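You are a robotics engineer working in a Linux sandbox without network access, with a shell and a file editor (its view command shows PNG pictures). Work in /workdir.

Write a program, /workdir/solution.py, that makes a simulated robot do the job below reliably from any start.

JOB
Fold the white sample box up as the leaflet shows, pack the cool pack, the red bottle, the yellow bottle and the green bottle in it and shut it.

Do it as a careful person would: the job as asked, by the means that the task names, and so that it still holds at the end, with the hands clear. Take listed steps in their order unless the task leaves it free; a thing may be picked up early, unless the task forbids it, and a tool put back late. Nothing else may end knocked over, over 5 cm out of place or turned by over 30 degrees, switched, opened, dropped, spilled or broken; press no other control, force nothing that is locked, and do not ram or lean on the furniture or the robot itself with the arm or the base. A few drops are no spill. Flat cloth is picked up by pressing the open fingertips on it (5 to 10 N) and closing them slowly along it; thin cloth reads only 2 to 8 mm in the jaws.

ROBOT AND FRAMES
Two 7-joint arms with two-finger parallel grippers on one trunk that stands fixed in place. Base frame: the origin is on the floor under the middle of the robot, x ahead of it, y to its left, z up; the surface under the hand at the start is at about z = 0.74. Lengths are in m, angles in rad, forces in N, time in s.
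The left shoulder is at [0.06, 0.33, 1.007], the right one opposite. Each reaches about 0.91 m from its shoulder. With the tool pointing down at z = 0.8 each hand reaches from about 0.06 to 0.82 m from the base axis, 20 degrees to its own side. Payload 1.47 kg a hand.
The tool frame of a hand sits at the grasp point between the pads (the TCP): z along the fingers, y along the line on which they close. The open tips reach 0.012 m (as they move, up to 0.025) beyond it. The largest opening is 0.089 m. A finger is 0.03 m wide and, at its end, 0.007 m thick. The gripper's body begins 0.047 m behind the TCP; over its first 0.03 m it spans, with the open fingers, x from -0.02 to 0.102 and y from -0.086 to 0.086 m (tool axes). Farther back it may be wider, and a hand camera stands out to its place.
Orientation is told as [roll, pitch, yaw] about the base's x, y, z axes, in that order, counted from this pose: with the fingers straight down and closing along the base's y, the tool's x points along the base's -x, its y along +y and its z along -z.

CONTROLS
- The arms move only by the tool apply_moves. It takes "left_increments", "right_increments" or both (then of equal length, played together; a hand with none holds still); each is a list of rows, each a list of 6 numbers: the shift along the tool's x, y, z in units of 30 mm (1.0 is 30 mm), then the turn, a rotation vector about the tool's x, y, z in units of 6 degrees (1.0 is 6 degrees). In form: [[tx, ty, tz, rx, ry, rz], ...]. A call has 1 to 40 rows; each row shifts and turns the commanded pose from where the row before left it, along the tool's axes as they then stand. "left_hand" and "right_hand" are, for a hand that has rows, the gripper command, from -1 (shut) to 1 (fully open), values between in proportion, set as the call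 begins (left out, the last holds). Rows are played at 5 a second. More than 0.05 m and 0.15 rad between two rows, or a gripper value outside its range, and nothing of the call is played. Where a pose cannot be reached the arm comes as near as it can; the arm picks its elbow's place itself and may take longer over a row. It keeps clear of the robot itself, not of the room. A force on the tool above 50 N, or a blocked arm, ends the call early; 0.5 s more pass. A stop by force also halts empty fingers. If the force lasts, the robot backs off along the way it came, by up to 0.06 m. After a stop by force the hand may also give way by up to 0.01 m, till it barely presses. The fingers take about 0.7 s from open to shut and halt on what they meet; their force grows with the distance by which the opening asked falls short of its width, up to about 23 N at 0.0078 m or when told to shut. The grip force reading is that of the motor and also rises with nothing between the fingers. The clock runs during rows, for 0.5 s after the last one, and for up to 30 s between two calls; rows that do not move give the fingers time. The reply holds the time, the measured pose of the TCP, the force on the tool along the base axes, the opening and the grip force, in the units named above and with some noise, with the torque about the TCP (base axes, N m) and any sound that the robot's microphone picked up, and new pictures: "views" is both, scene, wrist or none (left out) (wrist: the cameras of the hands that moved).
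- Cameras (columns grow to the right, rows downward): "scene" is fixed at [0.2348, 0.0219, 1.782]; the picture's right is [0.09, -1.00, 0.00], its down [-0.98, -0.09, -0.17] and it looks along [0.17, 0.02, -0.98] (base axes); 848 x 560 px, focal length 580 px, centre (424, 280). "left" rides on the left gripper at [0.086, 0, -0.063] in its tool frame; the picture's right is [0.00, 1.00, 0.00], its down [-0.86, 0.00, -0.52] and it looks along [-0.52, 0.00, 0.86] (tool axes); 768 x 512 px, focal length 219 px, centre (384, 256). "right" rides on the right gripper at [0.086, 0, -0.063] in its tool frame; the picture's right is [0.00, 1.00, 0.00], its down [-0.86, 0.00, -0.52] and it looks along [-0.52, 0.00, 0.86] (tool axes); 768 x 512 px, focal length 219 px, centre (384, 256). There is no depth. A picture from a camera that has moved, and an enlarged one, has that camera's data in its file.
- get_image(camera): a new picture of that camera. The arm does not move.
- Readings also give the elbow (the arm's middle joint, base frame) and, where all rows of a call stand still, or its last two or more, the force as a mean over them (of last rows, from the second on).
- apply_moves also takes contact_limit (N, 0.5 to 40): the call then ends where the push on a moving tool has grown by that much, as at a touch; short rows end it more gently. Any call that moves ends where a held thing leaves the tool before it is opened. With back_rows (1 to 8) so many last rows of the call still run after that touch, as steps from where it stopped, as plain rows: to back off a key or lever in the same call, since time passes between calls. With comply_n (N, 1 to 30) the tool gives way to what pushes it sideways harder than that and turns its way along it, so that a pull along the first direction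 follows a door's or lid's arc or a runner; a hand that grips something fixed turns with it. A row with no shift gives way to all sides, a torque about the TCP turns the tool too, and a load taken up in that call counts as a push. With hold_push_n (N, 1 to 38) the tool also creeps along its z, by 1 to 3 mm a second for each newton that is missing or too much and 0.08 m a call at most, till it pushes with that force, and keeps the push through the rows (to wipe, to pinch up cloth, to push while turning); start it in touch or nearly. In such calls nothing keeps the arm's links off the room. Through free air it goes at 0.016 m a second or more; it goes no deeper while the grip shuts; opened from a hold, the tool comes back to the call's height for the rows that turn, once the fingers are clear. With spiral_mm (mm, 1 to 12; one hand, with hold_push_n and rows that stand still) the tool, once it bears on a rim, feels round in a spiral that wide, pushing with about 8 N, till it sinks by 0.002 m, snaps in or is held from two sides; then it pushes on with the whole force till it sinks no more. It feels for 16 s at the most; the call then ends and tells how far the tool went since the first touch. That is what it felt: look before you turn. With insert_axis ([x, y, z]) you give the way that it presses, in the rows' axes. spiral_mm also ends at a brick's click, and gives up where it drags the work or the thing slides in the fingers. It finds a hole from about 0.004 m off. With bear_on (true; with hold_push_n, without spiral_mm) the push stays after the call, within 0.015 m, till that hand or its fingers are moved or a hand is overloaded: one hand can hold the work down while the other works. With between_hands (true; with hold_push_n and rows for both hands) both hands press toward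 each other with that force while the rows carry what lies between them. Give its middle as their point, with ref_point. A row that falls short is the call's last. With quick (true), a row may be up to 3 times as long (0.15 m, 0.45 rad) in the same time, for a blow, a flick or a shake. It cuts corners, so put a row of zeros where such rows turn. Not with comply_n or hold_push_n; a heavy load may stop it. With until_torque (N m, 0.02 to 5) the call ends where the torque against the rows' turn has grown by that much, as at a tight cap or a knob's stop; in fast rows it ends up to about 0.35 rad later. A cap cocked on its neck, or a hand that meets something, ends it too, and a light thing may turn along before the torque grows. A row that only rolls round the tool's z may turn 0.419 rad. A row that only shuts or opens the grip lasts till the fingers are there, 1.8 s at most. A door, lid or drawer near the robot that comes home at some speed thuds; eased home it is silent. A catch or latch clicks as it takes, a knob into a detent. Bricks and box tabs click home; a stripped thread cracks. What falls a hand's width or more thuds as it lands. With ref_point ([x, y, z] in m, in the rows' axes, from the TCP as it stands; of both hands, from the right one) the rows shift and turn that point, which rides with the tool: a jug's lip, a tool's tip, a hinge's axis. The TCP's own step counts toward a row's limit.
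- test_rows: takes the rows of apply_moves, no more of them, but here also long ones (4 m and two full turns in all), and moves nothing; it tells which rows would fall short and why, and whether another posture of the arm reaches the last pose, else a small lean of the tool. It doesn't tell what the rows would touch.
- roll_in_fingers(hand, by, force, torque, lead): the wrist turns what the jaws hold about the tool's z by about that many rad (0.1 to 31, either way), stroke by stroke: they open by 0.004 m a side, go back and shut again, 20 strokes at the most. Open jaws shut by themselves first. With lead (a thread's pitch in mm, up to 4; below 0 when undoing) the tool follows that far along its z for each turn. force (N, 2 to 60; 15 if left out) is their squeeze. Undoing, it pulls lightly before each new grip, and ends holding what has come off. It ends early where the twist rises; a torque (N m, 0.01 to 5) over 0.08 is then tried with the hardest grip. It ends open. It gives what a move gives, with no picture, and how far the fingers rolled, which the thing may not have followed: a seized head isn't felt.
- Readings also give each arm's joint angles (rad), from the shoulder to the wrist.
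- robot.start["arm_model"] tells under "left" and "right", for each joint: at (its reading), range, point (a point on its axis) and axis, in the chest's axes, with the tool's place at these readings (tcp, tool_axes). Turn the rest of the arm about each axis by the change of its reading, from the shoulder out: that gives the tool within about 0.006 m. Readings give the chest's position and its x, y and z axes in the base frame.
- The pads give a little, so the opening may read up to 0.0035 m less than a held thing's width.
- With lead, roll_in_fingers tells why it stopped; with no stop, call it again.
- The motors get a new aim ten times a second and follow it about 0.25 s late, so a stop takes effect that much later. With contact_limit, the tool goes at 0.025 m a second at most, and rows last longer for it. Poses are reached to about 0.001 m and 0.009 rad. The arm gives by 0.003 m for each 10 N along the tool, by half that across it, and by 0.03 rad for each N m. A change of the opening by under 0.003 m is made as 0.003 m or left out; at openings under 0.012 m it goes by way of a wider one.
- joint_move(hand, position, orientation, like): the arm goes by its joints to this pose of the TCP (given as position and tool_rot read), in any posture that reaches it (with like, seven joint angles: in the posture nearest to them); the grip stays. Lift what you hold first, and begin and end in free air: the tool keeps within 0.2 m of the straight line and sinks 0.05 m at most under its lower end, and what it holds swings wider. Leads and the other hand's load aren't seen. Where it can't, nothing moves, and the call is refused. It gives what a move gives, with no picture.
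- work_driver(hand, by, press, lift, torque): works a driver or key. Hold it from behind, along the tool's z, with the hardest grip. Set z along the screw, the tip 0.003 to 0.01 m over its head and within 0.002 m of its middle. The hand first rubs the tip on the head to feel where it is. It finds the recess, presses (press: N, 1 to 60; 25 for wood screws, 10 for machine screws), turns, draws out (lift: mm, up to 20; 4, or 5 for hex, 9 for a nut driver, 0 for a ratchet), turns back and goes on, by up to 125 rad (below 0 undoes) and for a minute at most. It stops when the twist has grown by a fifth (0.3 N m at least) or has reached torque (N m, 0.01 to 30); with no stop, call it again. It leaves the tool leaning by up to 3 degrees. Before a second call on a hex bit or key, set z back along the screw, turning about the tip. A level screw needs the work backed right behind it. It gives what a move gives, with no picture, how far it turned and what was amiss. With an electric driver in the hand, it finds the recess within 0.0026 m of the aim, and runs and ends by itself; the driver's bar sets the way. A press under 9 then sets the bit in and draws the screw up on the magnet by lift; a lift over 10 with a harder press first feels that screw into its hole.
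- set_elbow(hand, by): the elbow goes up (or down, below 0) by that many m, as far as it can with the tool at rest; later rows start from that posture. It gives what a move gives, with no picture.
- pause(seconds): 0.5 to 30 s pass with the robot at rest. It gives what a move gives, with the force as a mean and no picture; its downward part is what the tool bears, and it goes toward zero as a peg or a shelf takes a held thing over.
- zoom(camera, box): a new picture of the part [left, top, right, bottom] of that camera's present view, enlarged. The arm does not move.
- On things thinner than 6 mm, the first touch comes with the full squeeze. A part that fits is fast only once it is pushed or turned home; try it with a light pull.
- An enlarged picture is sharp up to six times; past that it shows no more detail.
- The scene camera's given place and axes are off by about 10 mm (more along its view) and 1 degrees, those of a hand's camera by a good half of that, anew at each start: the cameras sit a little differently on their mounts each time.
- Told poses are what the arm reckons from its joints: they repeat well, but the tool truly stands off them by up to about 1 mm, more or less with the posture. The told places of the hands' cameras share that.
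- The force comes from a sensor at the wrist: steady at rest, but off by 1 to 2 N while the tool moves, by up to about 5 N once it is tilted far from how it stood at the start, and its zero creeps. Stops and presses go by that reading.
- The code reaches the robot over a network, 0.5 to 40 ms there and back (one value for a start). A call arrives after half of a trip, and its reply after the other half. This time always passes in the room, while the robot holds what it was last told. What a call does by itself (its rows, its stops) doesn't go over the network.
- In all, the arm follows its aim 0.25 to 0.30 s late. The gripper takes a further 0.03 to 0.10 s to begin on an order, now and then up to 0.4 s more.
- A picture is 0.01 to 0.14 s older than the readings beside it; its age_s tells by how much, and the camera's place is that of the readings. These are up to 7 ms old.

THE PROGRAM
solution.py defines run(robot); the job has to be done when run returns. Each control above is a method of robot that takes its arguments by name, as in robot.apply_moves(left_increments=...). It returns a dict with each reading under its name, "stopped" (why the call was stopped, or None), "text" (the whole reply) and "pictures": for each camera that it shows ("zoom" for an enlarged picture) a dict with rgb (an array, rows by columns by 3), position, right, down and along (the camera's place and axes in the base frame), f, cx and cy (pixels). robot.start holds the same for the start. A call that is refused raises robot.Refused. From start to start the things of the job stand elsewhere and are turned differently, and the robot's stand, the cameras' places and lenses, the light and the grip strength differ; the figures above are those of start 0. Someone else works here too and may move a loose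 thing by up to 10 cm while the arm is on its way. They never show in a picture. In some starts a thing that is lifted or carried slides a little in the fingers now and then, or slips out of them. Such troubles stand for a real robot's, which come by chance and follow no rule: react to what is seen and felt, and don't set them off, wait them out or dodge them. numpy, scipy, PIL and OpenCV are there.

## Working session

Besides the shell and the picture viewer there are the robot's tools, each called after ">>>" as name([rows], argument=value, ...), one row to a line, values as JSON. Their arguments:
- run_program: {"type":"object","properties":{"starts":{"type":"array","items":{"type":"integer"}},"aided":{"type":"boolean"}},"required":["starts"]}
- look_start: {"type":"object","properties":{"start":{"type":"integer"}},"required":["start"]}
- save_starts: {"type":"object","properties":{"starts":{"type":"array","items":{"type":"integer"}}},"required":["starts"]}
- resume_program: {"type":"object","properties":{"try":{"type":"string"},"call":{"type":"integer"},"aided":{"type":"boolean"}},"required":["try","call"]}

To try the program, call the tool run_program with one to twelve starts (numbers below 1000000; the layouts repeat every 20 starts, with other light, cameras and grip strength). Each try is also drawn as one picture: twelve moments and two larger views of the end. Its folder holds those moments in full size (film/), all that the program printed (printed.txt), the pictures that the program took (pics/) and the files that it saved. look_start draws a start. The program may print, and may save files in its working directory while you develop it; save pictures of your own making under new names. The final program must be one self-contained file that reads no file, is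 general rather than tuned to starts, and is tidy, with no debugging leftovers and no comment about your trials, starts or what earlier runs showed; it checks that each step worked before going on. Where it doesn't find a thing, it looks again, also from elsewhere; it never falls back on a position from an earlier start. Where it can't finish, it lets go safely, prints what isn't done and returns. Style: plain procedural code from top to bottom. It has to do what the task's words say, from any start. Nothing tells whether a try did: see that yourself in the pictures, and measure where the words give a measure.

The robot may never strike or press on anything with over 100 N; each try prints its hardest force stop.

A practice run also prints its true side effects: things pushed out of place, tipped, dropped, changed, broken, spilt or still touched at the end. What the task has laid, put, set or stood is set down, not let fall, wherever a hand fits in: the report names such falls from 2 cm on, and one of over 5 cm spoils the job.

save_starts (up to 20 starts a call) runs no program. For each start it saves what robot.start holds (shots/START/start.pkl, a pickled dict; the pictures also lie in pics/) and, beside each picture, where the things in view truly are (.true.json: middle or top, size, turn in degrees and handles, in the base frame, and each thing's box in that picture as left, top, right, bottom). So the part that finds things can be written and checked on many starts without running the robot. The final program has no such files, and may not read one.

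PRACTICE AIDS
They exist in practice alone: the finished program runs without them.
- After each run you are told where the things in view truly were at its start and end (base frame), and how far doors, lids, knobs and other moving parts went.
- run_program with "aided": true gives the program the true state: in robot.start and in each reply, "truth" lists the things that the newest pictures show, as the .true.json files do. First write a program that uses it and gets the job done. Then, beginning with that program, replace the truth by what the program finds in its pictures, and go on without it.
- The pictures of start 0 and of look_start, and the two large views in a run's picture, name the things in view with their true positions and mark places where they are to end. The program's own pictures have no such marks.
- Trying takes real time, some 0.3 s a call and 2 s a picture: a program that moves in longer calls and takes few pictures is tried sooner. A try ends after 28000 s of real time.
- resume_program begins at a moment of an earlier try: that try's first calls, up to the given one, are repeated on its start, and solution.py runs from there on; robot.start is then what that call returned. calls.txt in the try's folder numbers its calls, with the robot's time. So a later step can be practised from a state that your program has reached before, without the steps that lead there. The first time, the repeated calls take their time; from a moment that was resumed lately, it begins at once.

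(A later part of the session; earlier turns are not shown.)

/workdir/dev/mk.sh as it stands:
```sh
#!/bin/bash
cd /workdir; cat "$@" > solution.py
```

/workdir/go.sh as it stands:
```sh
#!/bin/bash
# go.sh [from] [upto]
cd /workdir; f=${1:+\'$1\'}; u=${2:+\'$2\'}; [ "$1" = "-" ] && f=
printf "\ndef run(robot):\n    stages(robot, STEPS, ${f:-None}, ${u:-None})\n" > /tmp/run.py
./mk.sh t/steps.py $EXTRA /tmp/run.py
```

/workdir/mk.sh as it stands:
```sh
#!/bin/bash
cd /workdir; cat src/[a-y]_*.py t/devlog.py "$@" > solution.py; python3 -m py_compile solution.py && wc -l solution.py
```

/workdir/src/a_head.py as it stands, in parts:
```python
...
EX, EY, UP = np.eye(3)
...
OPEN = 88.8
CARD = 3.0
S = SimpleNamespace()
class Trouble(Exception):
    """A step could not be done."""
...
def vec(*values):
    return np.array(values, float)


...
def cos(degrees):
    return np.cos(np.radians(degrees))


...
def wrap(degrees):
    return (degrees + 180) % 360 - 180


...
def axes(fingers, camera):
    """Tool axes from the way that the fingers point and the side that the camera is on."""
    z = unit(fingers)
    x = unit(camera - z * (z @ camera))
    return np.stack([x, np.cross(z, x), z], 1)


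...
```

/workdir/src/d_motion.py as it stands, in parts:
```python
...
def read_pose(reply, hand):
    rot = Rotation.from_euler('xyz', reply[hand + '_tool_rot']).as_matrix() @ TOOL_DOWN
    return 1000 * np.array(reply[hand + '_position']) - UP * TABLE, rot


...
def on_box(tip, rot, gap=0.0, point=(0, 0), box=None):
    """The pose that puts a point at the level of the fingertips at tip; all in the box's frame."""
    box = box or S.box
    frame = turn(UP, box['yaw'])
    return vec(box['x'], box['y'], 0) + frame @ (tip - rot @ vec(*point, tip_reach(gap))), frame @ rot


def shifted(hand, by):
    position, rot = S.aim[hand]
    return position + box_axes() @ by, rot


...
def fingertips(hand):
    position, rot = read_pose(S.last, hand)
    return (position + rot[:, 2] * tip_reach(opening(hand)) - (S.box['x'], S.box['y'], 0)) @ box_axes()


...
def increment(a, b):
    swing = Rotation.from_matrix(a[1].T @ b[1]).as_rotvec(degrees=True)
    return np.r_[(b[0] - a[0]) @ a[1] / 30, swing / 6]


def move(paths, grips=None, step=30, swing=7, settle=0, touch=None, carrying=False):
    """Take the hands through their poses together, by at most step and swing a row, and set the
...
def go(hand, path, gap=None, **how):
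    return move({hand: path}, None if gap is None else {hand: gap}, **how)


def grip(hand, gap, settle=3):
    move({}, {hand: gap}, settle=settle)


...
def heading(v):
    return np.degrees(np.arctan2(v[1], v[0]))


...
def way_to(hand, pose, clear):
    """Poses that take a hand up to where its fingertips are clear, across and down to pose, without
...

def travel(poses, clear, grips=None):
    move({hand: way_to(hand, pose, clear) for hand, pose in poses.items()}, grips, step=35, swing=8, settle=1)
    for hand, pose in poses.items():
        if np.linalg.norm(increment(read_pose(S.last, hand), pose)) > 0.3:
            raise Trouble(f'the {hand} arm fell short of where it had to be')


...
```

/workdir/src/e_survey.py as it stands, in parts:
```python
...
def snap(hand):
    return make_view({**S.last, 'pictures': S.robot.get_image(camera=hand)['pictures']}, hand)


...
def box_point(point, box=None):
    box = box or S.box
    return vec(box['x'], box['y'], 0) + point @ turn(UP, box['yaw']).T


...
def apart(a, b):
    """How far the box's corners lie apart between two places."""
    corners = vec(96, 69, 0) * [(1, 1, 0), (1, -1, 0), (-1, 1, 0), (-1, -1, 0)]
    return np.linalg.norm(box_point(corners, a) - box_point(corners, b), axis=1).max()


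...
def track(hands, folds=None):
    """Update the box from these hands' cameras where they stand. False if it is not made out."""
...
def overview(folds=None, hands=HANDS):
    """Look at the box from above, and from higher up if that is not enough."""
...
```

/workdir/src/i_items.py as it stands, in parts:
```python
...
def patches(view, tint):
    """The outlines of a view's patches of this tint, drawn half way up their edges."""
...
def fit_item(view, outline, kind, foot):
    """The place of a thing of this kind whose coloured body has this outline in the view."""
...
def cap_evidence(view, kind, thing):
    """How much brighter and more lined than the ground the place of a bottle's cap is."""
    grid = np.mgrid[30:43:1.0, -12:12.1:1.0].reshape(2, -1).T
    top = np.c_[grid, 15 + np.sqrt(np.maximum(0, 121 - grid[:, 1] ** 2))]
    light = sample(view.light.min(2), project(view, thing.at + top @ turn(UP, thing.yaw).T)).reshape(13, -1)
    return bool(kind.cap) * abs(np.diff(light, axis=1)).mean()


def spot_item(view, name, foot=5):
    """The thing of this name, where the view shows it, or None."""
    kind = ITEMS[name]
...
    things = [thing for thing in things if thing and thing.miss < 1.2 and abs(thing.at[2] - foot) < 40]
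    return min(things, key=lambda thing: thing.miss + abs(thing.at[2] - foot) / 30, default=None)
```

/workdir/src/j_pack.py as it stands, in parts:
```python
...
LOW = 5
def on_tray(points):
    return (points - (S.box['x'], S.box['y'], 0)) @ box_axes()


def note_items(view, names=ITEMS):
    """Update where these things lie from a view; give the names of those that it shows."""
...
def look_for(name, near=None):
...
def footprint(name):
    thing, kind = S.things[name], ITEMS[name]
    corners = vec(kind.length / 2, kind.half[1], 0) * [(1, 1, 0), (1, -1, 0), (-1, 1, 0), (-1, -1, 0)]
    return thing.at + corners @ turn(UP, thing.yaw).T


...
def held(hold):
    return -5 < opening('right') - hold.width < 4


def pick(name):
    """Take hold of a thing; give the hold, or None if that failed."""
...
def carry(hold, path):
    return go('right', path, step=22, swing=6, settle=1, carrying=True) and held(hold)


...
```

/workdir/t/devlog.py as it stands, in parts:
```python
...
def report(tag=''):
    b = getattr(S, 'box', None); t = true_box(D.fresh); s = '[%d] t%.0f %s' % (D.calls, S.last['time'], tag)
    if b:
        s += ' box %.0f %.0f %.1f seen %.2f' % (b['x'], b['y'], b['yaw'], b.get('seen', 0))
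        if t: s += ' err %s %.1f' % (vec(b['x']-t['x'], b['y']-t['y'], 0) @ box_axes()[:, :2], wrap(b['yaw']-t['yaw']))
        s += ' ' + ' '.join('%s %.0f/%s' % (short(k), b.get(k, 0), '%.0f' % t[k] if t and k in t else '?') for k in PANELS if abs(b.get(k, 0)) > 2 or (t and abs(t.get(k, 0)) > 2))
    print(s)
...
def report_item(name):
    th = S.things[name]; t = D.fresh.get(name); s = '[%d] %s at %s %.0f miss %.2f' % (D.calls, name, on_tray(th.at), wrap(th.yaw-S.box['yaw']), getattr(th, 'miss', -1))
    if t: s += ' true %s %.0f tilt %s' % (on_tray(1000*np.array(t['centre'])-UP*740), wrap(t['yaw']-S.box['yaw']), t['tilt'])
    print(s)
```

```bash
cd /workdir; cat src/h_lid.py src/i_items.py src/j_pack.py src/k_shut.py src/y_main.py
```

```text
# ---------------------------------------------------------------- steps 6 to 8: the back and the lid

LID_ROOM = np.vstack([OUTLINE[OUTLINE[:, 1] > 110], [(x, y, 0) for x in (-140, 140) for y in (-70, 0, 60, 100)]])
LID_PLACE = vec(430, 220, -92)


def take_front(hand):
    hover(lambda: {hand: front_pinch(hand, 72)}, {hand: 40})
    go(hand, front_pinch(hand, 72))
    lower(hand, front_pinch(hand))
    grip(hand, 0)
    if not 6 < opening(hand) < 13:
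        raise Trouble('the front wall is not in the fingers')


def turn_tray():
    """Slide the tray round by its front wall, till both hands reach the lid."""
    goal = best_place(LID_ROOM, LID_PLACE)
    travel({'right': on_box(vec(150, 80, 100), UPRIGHT, box=box_at(goal))}, 90, {'right': 0})
    take_front('left')
    way = goal - place_of(S.box)
    go('left', [front_pinch('left', 10, box=box_at(goal - share * way)) for share in np.linspace(0.8, 0, 5)],
       step=12, swing=3.5)
    S.box = box_at(goal)
    go('left', front_pinch('left'), settle=2)


def fold_back_ear(hand):
    """With the other hand on the front wall, swing a back ear in."""
    name = hand + ' back ear'
    for _ in range(3):
        travel({hand: on_box(vec(135 * SIGN[hand], 85, 80), UPRIGHT)}, 80, {hand: 0})
        track(HANDS)
        sweep_ear(hand, 1, 27)
        S.box[name] = 88
        go(hand, watching(hand, 130), settle=1)
        track(HANDS, {name: (0, 120)})
        if S.box[name] > 70:
            return
    raise Trouble(f'the {name} does not stay in')


def fold_back_ears():
    turn_tray()
    fold_back_ear('right')
    leave_front('left')
    travel({'left': on_box(vec(-150, 30, 100), UPRIGHT)}, 80, {'left': 0})
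    take_front('right')
    fold_back_ear('left')


def wing_pinch(hand, angle=0, lean=0, back=0):
    """A hand's hold on a wing folded by angle, with the lid leaning forward from upright."""
    s = SIGN[hand]
    rot, crease = axes(vec(-s * sin(15), 0, -cos(15)), -s * EX), vec(92 * s, 69, 44.5)
    fold = turn(EX, lean) @ turn(UP, -s * angle)
    return on_box(crease + fold @ (vec(21 * s, 0, 85.5) - back * rot[:, 2]), fold @ rot, CARD)


def flap_pinch(angle=0, back=0):
    """The left hand's hold on the flap of the upright lid."""
    rot, fold = axes(vec(sin(50), 0, -cos(50)), -UP), turn(EX, angle)
    return on_box(vec(0, 69, 172.8) + fold @ (vec(-60, 0, 19) - back * rot[:, 2]), fold @ rot, CARD)


def pinch_card(hand, pose, name):
    lower(hand, pose)
    grip(hand, 0)
    if not 0.5 < opening(hand) < 6:
        raise Trouble(f'the {name} is not in the fingers')


def raise_back():
    """Tip the tray forward, get a finger under the left wing and raise the back wall by the lid."""
    def open_at(x, y, z):
        return on_box(vec(-x, y, z), axes(vec(sin(40), 0, -cos(40)), EX), OPEN)

    def under(angle, x=125):
        return open_at(x, 24.6 + 140 * cos(angle), max(11.5, 140 * sin(angle) - 9.6 - (138.5 - x) * 1.19))

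    travel({'left': open_at(160, 164.6, 80)}, 90, {'left': OPEN})
    lower('left', open_at(155, 164.6, 12))
    go('right', front_pinch('right', pitch=11), step=6, swing=3, settle=2)
    go('left', under(0), step=8, settle=2)
    move(dict(left=[under(a) for a in (15, 18, 21, 24)], right=[front_pinch('right', pitch=p) for p in (8, 5, 2, 0)]),
         step=6, settle=2)
    go('right', shifted('right', -give('right') @ UP * 5))
    go('left', [under(35, 124), under(48, 121), under(60, 119), wing_pinch('left')], step=12, swing=4, settle=2)
    pinch_card('left', wing_pinch('left'), 'left wing')
    go('left', [wing_pinch('left', lean=lean) for lean in (6, 12)], step=8, swing=3, settle=2); peek('lean', ('scene', 'right'))
    go('left', [wing_pinch('left', lean=lean) for lean in (6, 0)], step=8, swing=3, settle=2); peek('back', ('scene', 'right'))
    S.box.update(back=85, lid=5)


def crease(hand, hold, most, rest):
    """Fold what the hand holds well over, and ease it back to where it stays by itself."""
    go(hand, [hold(angle) for angle in np.linspace(0, most, 12)[1:]], swing=5.5, settle=2); peek('most', ('scene', 'right'))
    go(hand, [hold(angle) for angle in np.linspace(most, rest, 5)[1:]], settle=2); peek('rest', ('scene', 'right'))


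def fold_wings_and_flap():
    """Stand the lid upright by its wings, fold these and the flap in, and let the lid lean back."""
    leave_front('right'); peek('left holds', ('scene', 'right'))
    go('right', [on_box(vec(150, -30, 190), UPRIGHT), wing_pinch('right', back=70)], 50)
    pinch_card('right', wing_pinch('right'), 'right wing')
    for hand in ('right', 'left'):
        crease(hand, lambda angle: wing_pinch(hand, angle), 105, 50)
    grip('left', 40, 1)
    go('left', [wing_pinch('left', 50, back=90), flap_pinch(back=80)])
    pinch_card('left', flap_pinch(), 'flap')
    crease('left', flap_pinch, 108, 55)
    grip('left', 30, 1)
    go('left', [flap_pinch(55, 80), on_box(vec(-140, -60, 150), axes(-UP, vec(-1, 0.3, 0)))])
    S.box.update({'left wing': 50, 'right wing': 50, 'flap': 55})
    away = wing_pinch('right', 50, back=90)
    take_front('left'); report('taken')
    grip('right', 50, 2); peek('open', ('scene', 'right'))
    go('right', away, step=15)
    leave_front('left')
    S.box.update(back=42, lid=0)
    overview({'back': (20, 70), 'lid': (-15, 20), 'left wing': (35, 65), 'right wing': (35, 65)})


# ---------------------------------------------------------------- finding what is to be packed

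def make_item(tint, body, rounding, length):
    """A rounded block of this tint (logarithms of red, green and blue) with a cap that makes up its length."""
    return SimpleNamespace(tint=np.array(tint), half=np.array(body) / 2, rounding=rounding, length=length,
                           cap=(length - body[0]) / 2)


ITEMS = {'cool pack': make_item((-0.67, 0.08, 0.59), (99, 46.5, 19), 5.5, 99),
         'red bottle': make_item((0.68, -0.31, -0.37), (64.3, 30, 30), 5.3, 83),
         'yellow bottle': make_item((0.42, 0.29, -0.71), (64.3, 30, 30), 5.3, 83),
         'green bottle': make_item((-0.32, 0.38, -0.06), (64.3, 30, 30), 5.3, 83)}
AROUND = np.array([toward(angle)[:2] for angle in range(0, 360, 10)])


def patches(view, tint):
    """The outlines of a view's patches of this tint, drawn half way up their edges."""
    rgb = cv2.GaussianBlur(view.rgb.astype(np.float32), (0, 0), 0.6) + 8
    colour = np.log(rgb / np.median(rgb[view.clear > 0.5], 0))
    colour -= colour.mean(2, keepdims=True)
    share = colour @ tint / (tint @ tint)
    amiss = np.linalg.norm(colour - share[..., None] * tint, axis=2) / np.linalg.norm(tint)
    contrast = np.exp(tint) - np.exp(tint).mean()
    for level in (0.5, 0.7):
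        labels, _ = ndimage.label(ndimage.binary_opening((share > level) & (amiss < 0.3 * share + 0.08)))
        for index, window in enumerate(ndimage.find_objects(labels), 1):
            window = tuple(slice(max(0, part.start - 8), part.stop + 8) for part in window)
            core = labels[window] == index
            if not 40 < core.sum() < 40000:
                continue
            away = ndimage.distance_transform_edt(~core)
            strength = rgb[window] / np.median(rgb[window][(away > 3) & (away < 8)], 0) @ contrast
            excess = np.where(away < 3, strength - 0.5 * ndimage.maximum_filter(strength * core, 5), -1)
            fine = cv2.resize(excess, None, fx=3, fy=3) > 0
            fine &= cv2.resize(away, None, fx=3, fy=3) < 2.4
            if fine.any():
                corners = cv2.convexHull(np.argwhere(fine)[:, ::-1].astype(np.float32))[:, 0]
                yield (corners + 0.5) / 3 + (window[1].start, window[0].start)


def fit_item(view, outline, kind, foot):
    """The place of a thing of this kind whose coloured body has this outline in the view."""
    eye, rot = camera(view)
    reach = AROUND @ (outline - view.centre).T
    usable = sample(view.clear, outline[reach.argmax(1)]) > 0.5
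    planes = unit(np.c_[AROUND, -reach.max(1) / view.f][usable]) @ rot.T
    flat = on_plane(view, outline, foot + kind.half[2])[:, :2].astype(np.float32)
    middle, sides, yaw = cv2.minAreaRect(flat)
    if usable.mean() < 0.6 or not 1.3 < max(sides) / kind.half[0] < 3.6 or not 1.2 < min(sides) / kind.half[1] < 5:
        return None

    def misses(place):
        local = planes @ turn(UP, place[3])
        centre = planes @ (place[:3] + UP * kind.half[2] - eye)
        body = centre - kind.cap * local[:, 0] + abs(local) @ (kind.half - kind.rounding) + kind.rounding
        neck = centre + local[:, 0] * (kind.half[0] - kind.cap + 5) + 9 * np.hypot(*local[:, 1:].T)
        most = np.maximum(body, neck) if kind.cap else body
        return np.r_[np.maximum(body, 0) + np.minimum(most, 0), (place[2] - foot) * pixel / 4]

    pixel = np.linalg.norm(vec(*middle, foot) - eye) / view.f
    yaw += 90 * (sides[0] < sides[1])
    fits = [least_squares(misses, [*(middle + kind.cap * toward(way)[:2]), foot, way], loss='soft_l1', f_scale=pixel)
            for way in (yaw, yaw + 180)]
    things = [SimpleNamespace(at=fit.x[:3], yaw=wrap(fit.x[3]), miss=abs(fit.fun).mean() / pixel) for fit in fits]
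    return max(things, key=lambda thing: cap_evidence(view, kind, thing) - 0.02 * thing.miss)


def cap_evidence(view, kind, thing):
    """How much brighter and more lined than the ground the place of a bottle's cap is."""
    grid = np.mgrid[30:43:1.0, -12:12.1:1.0].reshape(2, -1).T
    top = np.c_[grid, 15 + np.sqrt(np.maximum(0, 121 - grid[:, 1] ** 2))]
    light = sample(view.light.min(2), project(view, thing.at + top @ turn(UP, thing.yaw).T)).reshape(13, -1)
    return bool(kind.cap) * abs(np.diff(light, axis=1)).mean()


def spot_item(view, name, foot=5):
    """The thing of this name, where the view shows it, or None."""
    kind = ITEMS[name]
    things = [fit_item(view, outline, kind, foot) for outline in patches(view, kind.tint)]
    things = [thing for thing in things if thing and thing.miss < 1.2 and abs(thing.at[2] - foot) < 40]
    return min(things, key=lambda thing: thing.miss + abs(thing.at[2] - foot) / 30, default=None)


# ---------------------------------------------------------------- packing

BOARD = 8
LOW = 5


def on_tray(points):
    return (points - (S.box['x'], S.box['y'], 0)) @ box_axes()


def note_items(view, names=ITEMS):
    """Update where these things lie from a view; give the names of those that it shows."""
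    seen = {name: thing for name in names for thing in [spot_item(view, name)] if thing}
    for thing in seen.values():
        inside = (abs(on_tray(thing.at)[:2]) < (96, 66)).all()
        if thing.at[2] < 14:
            thing.at[2] = CARD if inside else BOARD if thing.at[2] > 3 else 0
    S.things.update(seen)
    return list(seen)


def look_for(name, near=None):
    spots = [vec(490, -120), box_point(0 * UP), vec(380, -270), vec(630, -100), vec(400, 30), vec(600, -280)]
    for spot in ([] if near is None else [near]) + spots:
        fly('right', lookout('right', spot, 300), OPEN)
        if name in note_items(snap('right')):
            return
    raise Trouble(f'the {name} is not to be seen')


def footprint(name):
    thing, kind = S.things[name], ITEMS[name]
    corners = vec(kind.length / 2, kind.half[1], 0) * [(1, 1, 0), (1, -1, 0), (-1, 1, 0), (-1, -1, 0)]
    return thing.at + corners @ turn(UP, thing.yaw).T


def grasp(name, hold, height):
    """The pose that takes a thing in this hold, with the fingertips so high above its foot."""
    thing = S.things[name]
    side = toward(thing.yaw + 90 * hold.by_ends)
    return thing.at + UP * (height + tip_reach(hold.width)), axes(-UP, side * np.sign(side @ hold.side))


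def finger_room(name, hold):
    """How far the open fingers stay from the other things and from the box's walls."""
    position, rot = grasp(name, hold, 0)
    fingers = position + np.array([(x, s * (hold.gap / 2 + 3.5), 0) for s in (-1, 1) for x in (-13, 0, 13)]) @ rot.T
    room = [abs((abs(on_tray(fingers)[:, :2]) - (96.5, 65.5)).max(1)).min() - 4]
    for neighbour, thing in S.things.items():
        if neighbour != name:
            local = (fingers - thing.at) @ turn(UP, thing.yaw)
            room.append((abs(local[:, :2]) - (ITEMS[neighbour].length / 2, ITEMS[neighbour].half[1])).max(1).min())
    return min(room) - 3.5


def choose_hold(name):
    """A bottle is taken by its ends where there is room, so that it can be laid close to the others."""
    thing, kind = S.things[name], ITEMS[name]
    holds = [SimpleNamespace(by_ends=by_ends, width=width, gap=min(OPEN, width + spare),
                             side=toward(thing.yaw + 90 * by_ends + flip))
             for by_ends, width in ((True, kind.length), (False, 2 * kind.half[1])) if width < OPEN - 4
             for spare in (20, 8) for flip in (0, 180)]
    holds.sort(key=lambda hold: abs(roll_of('right', grasp(name, hold, 0))) / 40
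               - 10 * min(finger_room(name, hold), 2) - 10 * hold.by_ends - hold.gap / 100)
    for hold in holds:
        if all(posture_for('right', grasp(name, hold, height)) is not None for height in (LOW, 60)):
            return hold
    raise Trouble(f'the {name} is out of reach')


def held(hold):
    return -5 < opening('right') - hold.width < 4


def pick(name):
    """Take hold of a thing; give the hold, or None if that failed."""
    for count in range(6):
        if name not in S.things:
            look_for(name)
        hold, before = choose_hold(name), S.things[name]
        fly('right', grasp(name, hold, 58), hold.gap)
        view = snap('right')
        if not note_items(view, [name]):
            look_for(name, before.at)
        elif (np.linalg.norm((S.things[name].at - before.at)[:2]) < 12
              and abs(sin(S.things[name].yaw - before.yaw)) < 0.2 and finger_room(name, hold) > -count):
            break
        else:
            note_items(view)
    else:
        raise Trouble(f'the {name} does not stay in sight')
    go('right', grasp(name, hold, 40), settle=2)
    if go('right', grasp(name, hold, LOW), step=20, settle=2, touch=4):
        grip('right', 0)
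        if held(hold):
            return hold
        grip('right', hold.gap)
    go('right', shifted('right', UP * 50))
    return None


def carry(hold, path):
    return go('right', path, step=22, swing=6, settle=1, carrying=True) and held(hold)


def put(name, hold, edge):
    """Carry the held thing low over the side wall and set it down right of edge. False if it was lost."""
    x = edge + ITEMS[name].half[1] + (0 if hold.by_ends or edge < -70 else 6)
    rot = axes(-UP, -EX if hold.by_ends else EY)

    def over(x, height):
        return on_box(vec(x, 2, height + LOW), rot, hold.width)

    position, taken = S.aim['right']
    stops = [over(170, 48), over(140, 53)] if on_tray(position)[0] > 170 else []
    stops.append(over(x, 53))
    if not (carry(hold, (vec(*position[:2], max(position[2] + 20, stops[0][0][2])), taken))
            and carry(hold, way_to('right', stops[0], 0)[1:3] + stops)):
        return False
    track(['right']); report('over')
    for shift in (0, 5, 10):
        if not carry(hold, over(x + shift, 53)):
            return False
        go('right', over(x + shift, CARD), step=20, settle=2, touch=3, carrying=True)
        if fingertips('right')[2] < CARD + LOW + 14:
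            break
        go('right', shifted('right', UP * 30))
    else:
        raise Trouble(f'there is no room for the {name}')
    grip('right', hold.width + 6)
    go('right', shifted('right', UP * 62), step=15, settle=1)
    S.things[name] = SimpleNamespace(at=box_point(vec(x + shift, 2, CARD)), yaw=S.box['yaw'] + 90)
    return True


def packed(name, edge=84):
    """Whether a thing lies flat in the box, clear of the lid's wings and flap, and left of edge."""
    x, y, z = on_tray(footprint(name)).T
    return z.max() < 10 and -86 < x.min() and x.max() < min(edge, 86) and -55 < y.min() and y.max() < 66


def pack_item(name, edge):
    """Lay a thing in the box right of edge, and see that it lies there."""
    for _ in range(5):
        hold = pick(name)
        if hold:
            laid = put(name, hold, edge)
            near = S.things[name].at if laid else S.aim['right'][0]
            if not laid:
                go('right', shifted('right', UP * 40), OPEN, settle=3)
            if not note_items(snap('right'), [name]):
                look_for(name, near)
            report_item(name)
            if packed(name, edge + 2 * ITEMS[name].half[1] + 14):
                return
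    raise Trouble(f'the {name} could not be laid in the box')


def pack():
    S.things, edge = {}, -77
    travel({'left': on_box(vec(-230, 0, 130), axes(-UP, vec(-1, 1, 0)))}, 130)
    for name in ITEMS:
        pack_item(name, edge)
        edge = on_tray(footprint(name))[:, 0].max() + 4


# ---------------------------------------------------------------- step 9: shutting the box

def lid_point(back, lid, along, inward, x=0):
    """A point so far along the lid from its crease and so far in from it."""
    return vec(x, 69 + 43 * cos(back) + along * cos(back + lid) - inward * sin(back + lid),
               1.5 + 43 * sin(back) + along * sin(back + lid) + inward * cos(back + lid))


def wing_push(hand, back, lid, wing, twist=35, off=0):
    """The half open fingers behind a wing: one presses it in, the other lies on the lid's edge."""
    s, gap = SIGN[hand], 32
    rot = turn(EY, 35 * s) @ axes(-UP, vec(sin(twist) * s, cos(twist), 0))
    rear = np.sign(rot[1, 1])
    normal = lid_point(back, lid, 0, 1) - lid_point(back, lid, 0, 0)
    inward = -rear * gap * normal @ rot[:, 1] - max(0, 30 * normal @ rot[:, 0]) - 1.5 if twist == 35 else 17
    x = 89.4 + (inward * cos(wing) + 1.5) / sin(wing) + 7 * max(0, sin(twist - wing)) + off
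    return on_box(lid_point(back, lid, 100, inward, s * x), rot, gap, (-15, -rear * gap / 2))


def push_wings(stages, **how):
    move({hand: [wing_push(hand, *stage) for stage in stages] for hand in HANDS}, settle=2, **how)


def tuck_wings():
    """Bring the lid up and over with both hands, its wings pressed in so that they pass inside the sides."""
    def above():
        poses = {hand: wing_push(hand, 45, 0, 50, 90, 45) for hand in HANDS}
        return {hand: (position + UP * 60, rot) for hand, (position, rot) in poses.items()}

    hover(above, dict(left=32, right=32), 150); report('above')
    push_wings([(45, 0, 50, 90, 35), (24, 0, 50, 90, 30)])
    push_wings([(24, 0, 50, 90), (35, 0, 50, 90), (48, 2, 50, 90), (60, 4, 52, 90), (72, 5, 54, 90),
                (83, 7, 56, 90)], step=12); peek('b83', ('scene', 'left', 'right'))
    push_wings([(84, 7, 65, 78), (85, 7, 75, 64), (86, 8, 86, 50), (87, 8, 97)], step=8, swing=4.5); peek('b87', ('scene', 'left', 'right'))
    for angles in ((12, 20, 28, 36), (44, 52, 58), (64, 69)):
        push_wings([(90, lid, 97) for lid in angles], step=8); peek('l%d' % angles[-1], ('scene', 'left', 'right'))
    push_wings([(90, 69, 97, 35, 5)], step=4)
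    S.box.update({'back': 85, 'lid': 68, 'left wing': 87, 'right wing': 87})
    S.box.update(zip('xy', box_point(-5 * EY)))
    track(HANDS, {'lid': (55, 80)})


def straddle(slope, back=0, up=0):
    """The left hand's open fingers astride the lid's crease: one behind the box, one on the lid."""
    gap, rot = 80, turn(EX, -slope - 7) @ axes(-UP, -EX)
    height = 44.5 + (1.5 - 1.5 * sin(slope) - gap * sin(7)) / cos(slope)
    return on_box(vec(0, 70.5 + back, height + up), rot, gap, (0, np.sign(rot[1, 1]) * gap / 2))


def tuck_flap():
    """With the left hand backing the box, press the flap in and the lid down till the flap is behind the wall."""
    def finger(tip):
        return on_box(tip, turn(EX, 15) @ axes(-UP, -EY), point=(-15, 0))

    def on_flap(slope, angle):
        return finger(lid_point(90, 90 - slope, 128.3 + 21.5 * cos(angle) + 1.5 * sin(angle),
                                21.5 * sin(angle) - 1.5 * cos(angle)) + 3.5 * EY)

    go('left', [shifted('left', vec(-10, 0, 40)), straddle(21, 15, 40)])
    go('left', straddle(21, 15, 12), 80, settle=2)
    go('left', [straddle(21, 15), straddle(21, 0.5)], step=4, settle=2); peek('backed', ('scene', 'left', 'right'))
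    go('right', [shifted('right', vec(15, 0, 40)), on_box(vec(120, -90, 110), axes(-UP, vec(-1, 0.3, 0))),
                 finger(vec(0, -95, 100))], 0, settle=1)
    track(HANDS, {'lid': (55, 80), 'flap': (45, 70)}); report('front')
    lower('right', finger(vec(0, -92, 72)))
    move(dict(left=straddle(21, 0.5), right=[finger(vec(0, -78, 72))] + [on_flap(22, a) for a in (80, 92, 105)]),
         step=4, settle=2); peek('tuck', ('scene', 'left', 'right'))
    for slopes in ((20, 18), (16, 14), (13, 11.5)):
        move(dict(left=[straddle(slope, 0.5, -2.5) for slope in slopes],
                  right=[on_flap(slope, 105) for slope in slopes]), step=4, settle=2); peek('e%d' % slopes[-1], ('scene', 'left', 'right'))
    go('right', [finger(vec(0, -70, 52)), finger(vec(0, -80, 85))], step=10)
    go('left', [shifted('left', vec(*by)) for by in ((0, 4, 12), (0, 29, 62), (-200, 29, 130))])
    S.box.update(back=87, lid=80, flap=92)


def press_lid():
    """Press the lid's front down till it is flush. False if it does not go."""
    def pressing(z):
        return on_box(vec(0, -43, z), axes(-UP, -EY))

    go('right', pressing(95), settle=2)
    track(['right'], {'lid': (65, 95)}); report('press')
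    flush = go('right', pressing(46.5), step=20, settle=2, touch=12); peek('pressed', ('scene', 'right'))
    go('right', pressing(100), step=10)
    return flush


def shut():
    tuck_wings(); report('tucked'); save('tucked')
    tuck_flap()
    press_lid()
    S.box.update(lid=91, flap=88)
    overview({'lid': (65, 100)})
def begin(robot):
    S.robot, S.last, S.clicks, S.locked = robot, robot.start, 0, {}
    S.mounts, S.mount_doubt = {(hand, k): 0.0 for hand in HANDS for k in range(6)}, 5
    S.arms = {hand: read_arm(robot.start, hand) for hand in HANDS}
    S.aim = {hand: read_pose(robot.start, hand) for hand in HANDS}
    S.views = [make_view(robot.start, hand) for hand in HANDS]
```

```bash
cd /workdir; cat t/devlog.py t/steps.py t/lib.py t/t7.py t/show.py; cat t/x.py
```

```text
# ================= dev only
import pickle, builtins, time as _time, traceback
np.set_printoptions(precision=1, suppress=True, linewidth=170)
D = SimpleNamespace(calls=0, truth={}, fresh={})
class Proxy:
    def __init__(s, robot):
        s.r = robot; s.start = robot.start; s.Refused = robot.Refused; s.note(robot.start, 'start')
    def note(s, r, name):
        D.fresh = {t['name'].replace('white sample ', ''): t for t in r.get('truth') or []} if r.get('pictures') else D.fresh
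        if r.get('pictures'):
            D.truth.update(D.fresh)
            pickle.dump(dict(reply={k: v for k, v in {**getattr(S, 'last', {}), **r}.items() if k != 'pictures'}, pics={k: {a: b for a, b in p.items() if a != 'rgb'} for k, p in r['pictures'].items()},
                             box=getattr(S, 'box', None), mounts=getattr(S, 'mounts', None), table=getattr(S, 'table', 740.)), open('v%03d.pkl' % D.calls, 'wb'))
        if r.get('stopped'): print('   [%d] STOP' % D.calls, r['stopped'][:90])
        if r.get('heard'): print('   [%d] HEARD' % D.calls, r['heard'])
    def __getattr__(s, name):
        def call(**kw):
            r = getattr(s.r, name)(**kw); D.calls += 1; s.note(r, name); trace(name, kw, r); return r
        return call
TN = {'front': 'front wall', 'top': 'wall top', 'inner': 'inner wall', 'back': 'back wall', 'lid': 'lid', 'flap': 'lid flap', 'left wing': 'left lid wing', 'right wing': 'right lid wing'}
PIV = {'box left side': (-96.5, 0), 'box right side': (96.5, 0), 'box front wall': (0, -69), 'box back wall': (0, 69)}
def true_box(T):
    if 'box' not in T: return None
    b = T['box']; A = [(0, 0)]; B = [b['centre'][:2]]; y = b['yaw']
    for k, v in PIV.items():
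        if k in T: A.append(v); B.append(T[k]['pivot'][:2])
    A = np.array(A, float); B = 1000*np.array(B)
    if len(A) > 3:
        H = (A-A.mean(0)).T @ (B-B.mean(0)); y += np.clip(wrap(np.degrees(np.arctan2(H[0, 1]-H[1, 0], H[0, 0]+H[1, 1]))-y), -0.5, 0.5)*0.7
    c = (B - A @ turn(UP, y)[:2, :2].T).mean(0)
    out = dict(x=c[0], y=c[1], yaw=y)
    for k in PANELS:
        if 'box '+TN.get(k, k) in T and 'now' in T['box '+TN.get(k, k)]: out[k] = T['box '+TN.get(k, k)]['now']
    return out
def short(k): return ''.join(w[0] for w in k.split()) if ' ' in k else k
def report(tag=''):
    b = getattr(S, 'box', None); t = true_box(D.fresh); s = '[%d] t%.0f %s' % (D.calls, S.last['time'], tag)
    if b:
        s += ' box %.0f %.0f %.1f seen %.2f' % (b['x'], b['y'], b['yaw'], b.get('seen', 0))
        if t: s += ' err %s %.1f' % (vec(b['x']-t['x'], b['y']-t['y'], 0) @ box_axes()[:, :2], wrap(b['yaw']-t['yaw']))
        s += ' ' + ' '.join('%s %.0f/%s' % (short(k), b.get(k, 0), '%.0f' % t[k] if t and k in t else '?') for k in PANELS if abs(b.get(k, 0)) > 2 or (t and abs(t.get(k, 0)) > 2))
    print(s)
def save(name):
    st = {k: v for k, v in vars(S).items() if k not in ('robot', 'views')}
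    st['last'] = {k: v for k, v in S.last.items() if k != 'pictures'}
    pickle.dump((st, D.calls), open('S_%s.pkl' % name, 'wb'))
def load(robot, path):
    st, D.calls = pickle.load(open(path, 'rb')); S.locked = {}; vars(S).update(st); S.robot = Proxy(robot); S.views = []

def stages(robot, steps, frm=None, upto=None):
    """frm: 'runs/046_start6:cal'"""
    names = [n for n, _ in steps]
    if frm:
        d, n = frm.split(':'); load(robot, '/workdir/runs/%s/S_%s.pkl' % (d, n)); steps = steps[names.index(n)+1:]
    else: begin(Proxy(robot))
    try:
        for n, f in steps:
            f(); report(n); save(n)
            if n == upto: break
    except Exception:
        print(traceback.format_exc()[-700:]); snap('left'); snap('right'); report('failed')

def trace(name, kw, r):
    import sys
    fr = sys._getframe(2); st = []
    while fr and len(st) < 3:
        if fr.f_code.co_name not in ('move', 'go', 'grip', 'snap', '<listcomp>', '<lambda>', 'stages', 'run'): st.append('%s:%d' % (fr.f_code.co_name, fr.f_lineno))
        fr = fr.f_back
        if fr and fr.f_code.co_name == 'stages': break
    s = '%d %s' % (D.calls, '<'.join(st))
    if 'time' in r:
        keep = S.last; S.last = r
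        if getattr(S, 'box', None):
            for h in HANDS:
                if h+'_increments' in kw or kw.get('hand') == h or max(map(abs, r[h+'_force'])) > 3:
                    s += ' | %s%s tip%s F%s g%.1f' % (h[0].upper(), len(kw.get(h+'_increments', [])), fingertips(h), force(h), opening(h))
        S.last = keep
        if r.get('stopped'): s += ' STOP'
    elif r.get('truth') and getattr(S, 'box', None):
        t = true_box(D.fresh)
        if t: s += ' %s true %s %.1f ' % (kw.get('camera'), vec(t['x']-S.box['x'], t['y']-S.box['y'], 0) @ box_axes()[:, :2], wrap(t['yaw']-S.box['yaw'])) + ' '.join('%s %.0f' % (short(k), t[k]) for k in PANELS if abs(t.get(k, 0)) > 2)
    open('trace.txt', 'a').write(s+'\n')

def peek(tag='', cams=('scene',)):
    T = {}
    for c in cams: S.robot.get_image(camera=c); T.update(D.fresh)
    t = true_box(T) or {}
    print(tag, ' '.join('%s%s F%s' % (h[0].upper(), fingertips(h), force(h)) for h in HANDS if h in D.peek),
          vec(t['x']-S.box['x'], t['y']-S.box['y'], 0) @ box_axes()[:, :2] if t else '', ' '.join('%s %.0f' % (short(k), T['box '+TN.get(k, k)]['now']) for k in D.show if 'box '+TN.get(k, k) in T))
D.peek = ('right',); D.show = list(PANELS)[1:]

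def report_item(name):
    th = S.things[name]; t = D.fresh.get(name); s = '[%d] %s at %s %.0f miss %.2f' % (D.calls, name, on_tray(th.at), wrap(th.yaw-S.box['yaw']), getattr(th, 'miss', -1))
    if t: s += ' true %s %.0f tilt %s' % (on_tray(1000*np.array(t['centre'])-UP*740), wrap(t['yaw']-S.box['yaw']), t['tilt'])
    print(s)
STEPS = [('laid', lay_out), ('cal', calibrate), ('rs', lambda: fold_side('right')), ('ls', lambda: fold_side('left')),
         ('le', lambda: fold_front_ear('left')), ('re', lambda: fold_front_ear('right')), ('raised', lambda: raise_front()), ('front', lambda: lock_front()),
         ('ears', lambda: fold_back_ears()), ('back', lambda: raise_back()), ('wings', lambda: fold_wings_and_flap()), ('packed', lambda: pack()), ('shut', lambda: shut())]
D.peek = HANDS; D.show = ['back', 'lid', 'left wing', 'right wing', 'flap', 'left back ear', 'right back ear']
import glob, json, pickle, time, numpy as np
from PIL import Image
exec(''.join(open(f).read() for f in sorted(glob.glob('/workdir/src/[a-y]_*.py'))))
np.set_printoptions(precision=2, suppress=True, linewidth=170)
def reset():
    S.table = 740.0; S.mounts = {(h, k): 0.0 for h in HANDS for k in range(6)}; S.mount_doubt = 5
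reset()
def truth(n):
    T = {}
    for c in ('scene', 'left', 'right'):
        for t in json.load(open(f'/workdir/shots/{n}/pics/000_{c}.true.json'))['things']: T[t['name']] = t
    return T
def start(n): return pickle.load(open(f'/workdir/shots/{n}/start.pkl', 'rb'))
def draw(view, box, name, k=2, crop=True):
    im = cv2.resize(view.rgb, None, fx=k, fy=k, interpolation=cv2.INTER_CUBIC)
    m = cv2.resize(view.clear, None, fx=k, fy=k) < 0.5
    im[m] = im[m]*[0.6, 0.6, 0.6]+[60, 0, 60]
    mounts = box if ('left', 0) in box else None
    idx, found, across, w = match_edges(view, box, mounts, 2)
    px = project(view, placed_rims(box)[0][idx], mounts)
    for p, f, a, s in zip(px, found, across, w):
        ok = s > 0.3 and abs((p-f) @ a) < 1
        cv2.circle(im, tuple(int(v) for v in ((p*k-0.5)*16).round()), 18, (0, 200, 0) if ok else (255, 0, 0), -1, cv2.LINE_AA, 4)
    if crop and len(px):
        c = (px.min(0)+px.max(0))/2*k; r = max((px.max(0)-px.min(0))*[1, 1.5])*k/2+30
        Image.fromarray(im).crop((c[0]-r, c[1]-r/1.5, c[0]+r, c[1]+r/1.5)).save(name)
    else: Image.fromarray(im).save(name)
_d = open('/workdir/t/devlog.py').read()
exec(_d[_d.index("TN = {"):_d.index("def report")])
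def rec(run, n):
    """view(s) saved at call n of a run"""
    d = pickle.load(open(f'{run}/v{n:03d}.pkl', 'rb')); out = {}
    if run not in rec.idx: rec.idx[run] = {(tuple(np.round(j['position'], 4)), round(j['age_s'], 3), round(j['f'])): f for f in glob.glob(run+'/pics/*.json') if 'true' not in f for j in [json.load(open(f))]}
    for k, p in d['pics'].items():
        if k == 'scene': continue
        f = rec.idx[run].get((tuple(np.round(p['position'], 4)), round(p['age_s'], 3), round(p['f'])))
        if f is None: f = min(rec.idx[run].items(), key=lambda kv: np.linalg.norm(np.array(kv[0][0])-p['position'])+abs(kv[0][1]-p['age_s'])*1e-2+abs(kv[0][2]-p['f']))[1]
        p['rgb'] = np.array(Image.open(f[:-4]+'png').convert('RGB'))
        v = make_view({**d['reply'], 'pictures': {k: p}}, k); v.d = d; v.n = n; v.file = f[:-4]+'png'
        v.T = {t['name'].replace('white sample ', ''): t for t in d['reply'].get('truth') or []}; v.true = true_box(v.T); out[k] = v
    return list(out.values())
rec.idx = {}
def recs(run): return [v for f in sorted(glob.glob(run+'/v*.pkl')) for v in rec(run, int(f.split('/v')[-1][:-4]))]
def err(b, t): return np.r_[vec(b['x']-t['x'], b['y']-t['y'], 0) @ turn(UP, t['yaw'])[:, :2], wrap(b['yaw']-t['yaw'])]
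exec(open('/workdir/t/lib.py').read())
import sys
def ev2(view, kind, thing):
    grid = np.mgrid[32:41:1.0, -15:15.1:1.0].reshape(2, -1).T
    top = np.c_[grid, 15 + np.sqrt(np.maximum(0, 121 - grid[:, 1] ** 2))]
    light = sample(view.light.min(2), project(view, thing.at + top @ turn(UP, thing.yaw).T)).reshape(9, -1)
    return np.median(abs(np.diff(light, axis=1)).mean(1))
for run in sys.argv[1:]:
  run='/workdir/runs/'+run
  V=recs(run); S.mounts=V[-1].d['mounts']; S.mount_doubt=2; V=recs(run)
  for v in V:
    for k in list(ITEMS)[1:]:
        th=spot_item(v,k); t=v.T.get(k)
        if th and t:
            yaw=t['yaw']; e=(th.at-1000*vec(*t['centre'][:2],t['foot_top_z'][0]-0.74))@turn(UP,yaw)
            o=SimpleNamespace(at=th.at-2*ITEMS[k].cap*toward(th.yaw),yaw=th.yaw+180)
            a,b=cap_evidence(v,ITEMS[k],th),cap_evidence(v,ITEMS[k],o); c,d=ev2(v,ITEMS[k],th),ev2(v,ITEMS[k],o)
            if abs(wrap(th.yaw-yaw))>20 or a<2*b or c<2*d: print(v.n,k[:5],e.round(0),'%.0f'%wrap(th.yaw-yaw),'miss %.2f'%th.miss,'d %.0f'%np.linalg.norm(camera(v)[0]-th.at), 'cap %.3f %.3f | %.3f %.3f'%(a,b,c,d), 'z%.0f'%(1000*t['foot_top_z'][0]-740))
import sys
exec(open('/workdir/t/lib.py').read())
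run = sys.argv[1]; files = []
for n in sys.argv[2:]:
    for v in rec('/workdir/runs/'+run, int(n)):
        S.mounts = v.d['mounts']; S.mount_doubt = 2; v = [w for w in rec('/workdir/runs/'+run, int(n)) if w.hand == v.hand][0]
        b = v.d['box']; draw(v, b, '/tmp/s%s.png' % n); files.append('/tmp/s%s.png' % n)
        f = fit_box([v], b, {}, (2,)); print(n, v.hand, 'seen %.2f merit %.0f' % (f['seen'], f['merit']))
import os; os.system('python3 /workdir/dev/mont.py 2 750 ' + ' '.join(files))

def postures():
    np.set_printoptions(precision=2)
    travel({'left': on_box(vec(-230, 0, 130), axes(-UP, vec(-1, 1, 0)))}, 130)
    travel({'right': on_box(vec(200, 0, 200), UPRIGHT)}, 200)
    for x, y in ((300, -250), (300, -80), (420, -300), (420, -150), (560, -280), (600, -30)):
        for roll in (-85, 0, 85):
            p = vec(x, y, 190); rot = axes(-UP, toward(heading(p-S.arms['right'].points[0])+roll))
            try: swing_to('right', (p, rot))
            except Exception as e: print(x, y, roll, str(e)[:80]); continue
            j0 = np.array(S.last['right_joint angles'])
            go('right', (vec(x, y, 90), rot)); go('right', (vec(x, y, 130), rot))
            R = axes(-UP, -EX if roll else EY)
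            go('right', way_to('right', on_box(vec(150, 0, 110), R), 0)[1:]+[on_box(vec(-50, 0, 110), R)], step=22, swing=6, settle=1)
            print(x, y, roll, j0[:3], np.array(S.last['right_joint angles']), np.array(S.last['right_elbow']), fingertips('right').round(0), 'short' in S.last['text'])
            go('right', on_box(vec(100, 0, 200), R))
STEPS.insert(-1, ('x', postures))
```

```bash
cd /workdir; python3 - <<'E'
import re
p='src/i_items.py'; s=open(p).read()
s=s.replace('''def fit_item(view, outline, kind, foot):
    """The place of a thing of this kind whose coloured body has this outline in the view."""''','''def fit_item(view, outline, kind, expected, foot=5):
    """The place of a thing of this kind whose coloured body has this outline in the view."""''')
s=s.replace('''    return max(things, key=lambda thing: cap_evidence(view, kind, thing) - 0.02 * thing.miss)
''','''    return max(things, key=lambda thing: cap_evidence(view, kind, thing) - 0.02 * thing.miss + (
        expected is not None and np.linalg.norm((thing.at - expected.at)[:2]) < 12 and cos(thing.yaw - expected.yaw) > 0))
''')
s=s.replace('''    """How much brighter and more lined than the ground the place of a bottle's cap is."""
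    grid = np.mgrid[30:43:1.0, -12:12.1:1.0].reshape(2, -1).T''','''    """How strongly the place of a bottle's cap is lined along the bottle."""
    grid = np.mgrid[32:41:1.0, -15:15.1:1.0].reshape(2, -1).T''')
s=s.replace('''.reshape(13, -1)
    return bool(kind.cap) * abs(np.diff(light, axis=1)).mean()''','''.reshape(9, -1)
    return bool(kind.cap) * np.median(abs(np.diff(light, axis=1)).mean(1))''')
s=s[:s.index('def spot_item')]+'''def spot_item(view, name, expected=None):
    """The thing of this name, where the view shows it, or None."""
    kind = ITEMS[name]
    things = [fit_item(view, outline, kind, expected) for outline in patches(view, kind.tint)]
    things = [thing for thing in things if thing and thing.miss < 1.2 and -35 < thing.at[2] < 45
              and np.linalg.norm(thing.at - view.position) < 480]
    return min(things, key=lambda thing: thing.miss + abs(thing.at[2] - 5) / 30, default=None)
'''
open(p,'w').write(s)

p='src/j_pack.py'; s=open(p).read()
s=s.replace("[spot_item(view, name)]","[spot_item(view, name, S.laid.get(name))]")
s=s[:s.index('def carry')]+'''def carry(hold, path):
    if not go('right', path, step=22, swing=6, settle=1, carrying=True):
        return False
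    check_arrival('right')
    return held(hold)


def put(name, hold, edge):
    """Carry the held thing low over the side wall and set it down right of edge. False if it was lost."""
    x = edge + ITEMS[name].half[1] + (0 if hold.by_ends or edge < -70 else 6)
    rot = axes(-UP, -EX if hold.by_ends else EY)

    def over(x, height):
        return on_box(vec(x, 2, height + LOW), rot, hold.width)

    position, taken = S.aim['right']
    stops = [over(170, 48), over(140, 53)] if on_tray(position)[0] > 170 else []
    stops.append(over(x, 53))
    if not (carry(hold, (vec(*position[:2], max(position[2] + 20, stops[0][0][2])), taken))
            and carry(hold, way_to('right', stops[0], 0)[1:3] + stops)):
        return False
    before = S.box
    if track(['right']) and apart(before, S.box) < 8:
        S.box = before
    report('over')
    for shift in (0, 5, 10):
        if not carry(hold, over(x + shift, 53)):
            return False
        go('right', over(x + shift, CARD), step=20, settle=2, touch=3, carrying=True)
        if fingertips('right')[2] < CARD + LOW + 14:
            break
        go('right', shifted('right', UP * 30))
    else:
        raise Trouble(f'there is no room for the {name}')
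    grip('right', hold.width + 6)
    go('right', shifted('right', UP * 62), step=15)
    yaw = S.things[name].yaw + heading(S.aim['right'][1][:, 0]) - heading(taken[:, 0])
    S.things[name] = S.laid[name] = SimpleNamespace(at=box_point(vec(x + shift, 2, CARD)), yaw=wrap(yaw))
    return True


def look_in():
    """Look into the box from above; give the names of the things that are seen."""
    travel({'right': on_box(vec(0, -60, 130), axes(vec(0, 0.2, -1), EY))}, 90, {'right': OPEN})
    if not track(['right']):
        overview(hands=['right'])
    return note_items(snap('right'))


def packed(name, edge=86):
    """Whether a thing lies flat in the box, clear of the lid's wings and flap, and left of edge."""
    x, y, z = on_tray(footprint(name)).T
    return z.max() < 12 and -86 < x.min() and x.max() < min(edge, 86) and -55 < y.min() and y.max() < 66


def pack_item(name, edge):
    """Lay a thing in the box right of edge, and see that it lies there."""
    for _ in range(5):
        hold = pick(name)
        if not hold:
            continue
        if put(name, hold, edge):
            near, seen = S.things[name].at, look_in()
        else:
            near, seen = S.aim['right'][0], []
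            go('right', shifted('right', UP * 40), OPEN, settle=3)
        if name not in seen:
            look_for(name, near)
        report_item(name)
        if packed(name, edge + 2 * ITEMS[name].half[1] + 14):
            return
    raise Trouble(f'the {name} could not be laid in the box')


def pack():
    S.things, S.laid, edge = {}, {}, -77
    travel({'left': on_box(vec(-230, 0, 130), axes(-UP, vec(-1, 1, 0)))}, 130)
    for name in ITEMS:
        pack_item(name, edge)
        edge = on_tray(footprint(name))[:, 0].max() + 4
'''
open(p,'w').write(s)

p='src/d_motion.py'; s=open(p).read()
s=s.replace('''def travel(poses, clear, grips=None):
    move({hand: way_to(hand, pose, clear) for hand, pose in poses.items()}, grips, step=35, swing=8, settle=1)
    for hand, pose in poses.items():
        if np.linalg.norm(increment(read_pose(S.last, hand), pose)) > 0.3:
            raise Trouble(f'the {hand} arm fell short of where it had to be')
''','''def check_arrival(*hands):
    for hand in hands:
        if np.linalg.norm(increment(read_pose(S.last, hand), S.aim[hand])) > 0.3:
            raise Trouble(f'the {hand} arm fell short of where it had to be')


def travel(poses, clear, grips=None):
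    move({hand: way_to(hand, pose, clear) for hand, pose in poses.items()}, grips, step=35, swing=8, settle=1)
    check_arrival(*poses)
''')
open(p,'w').write(s)
E
./go.sh 054_start6:wings shut
```

```text
1741 solution.py
```

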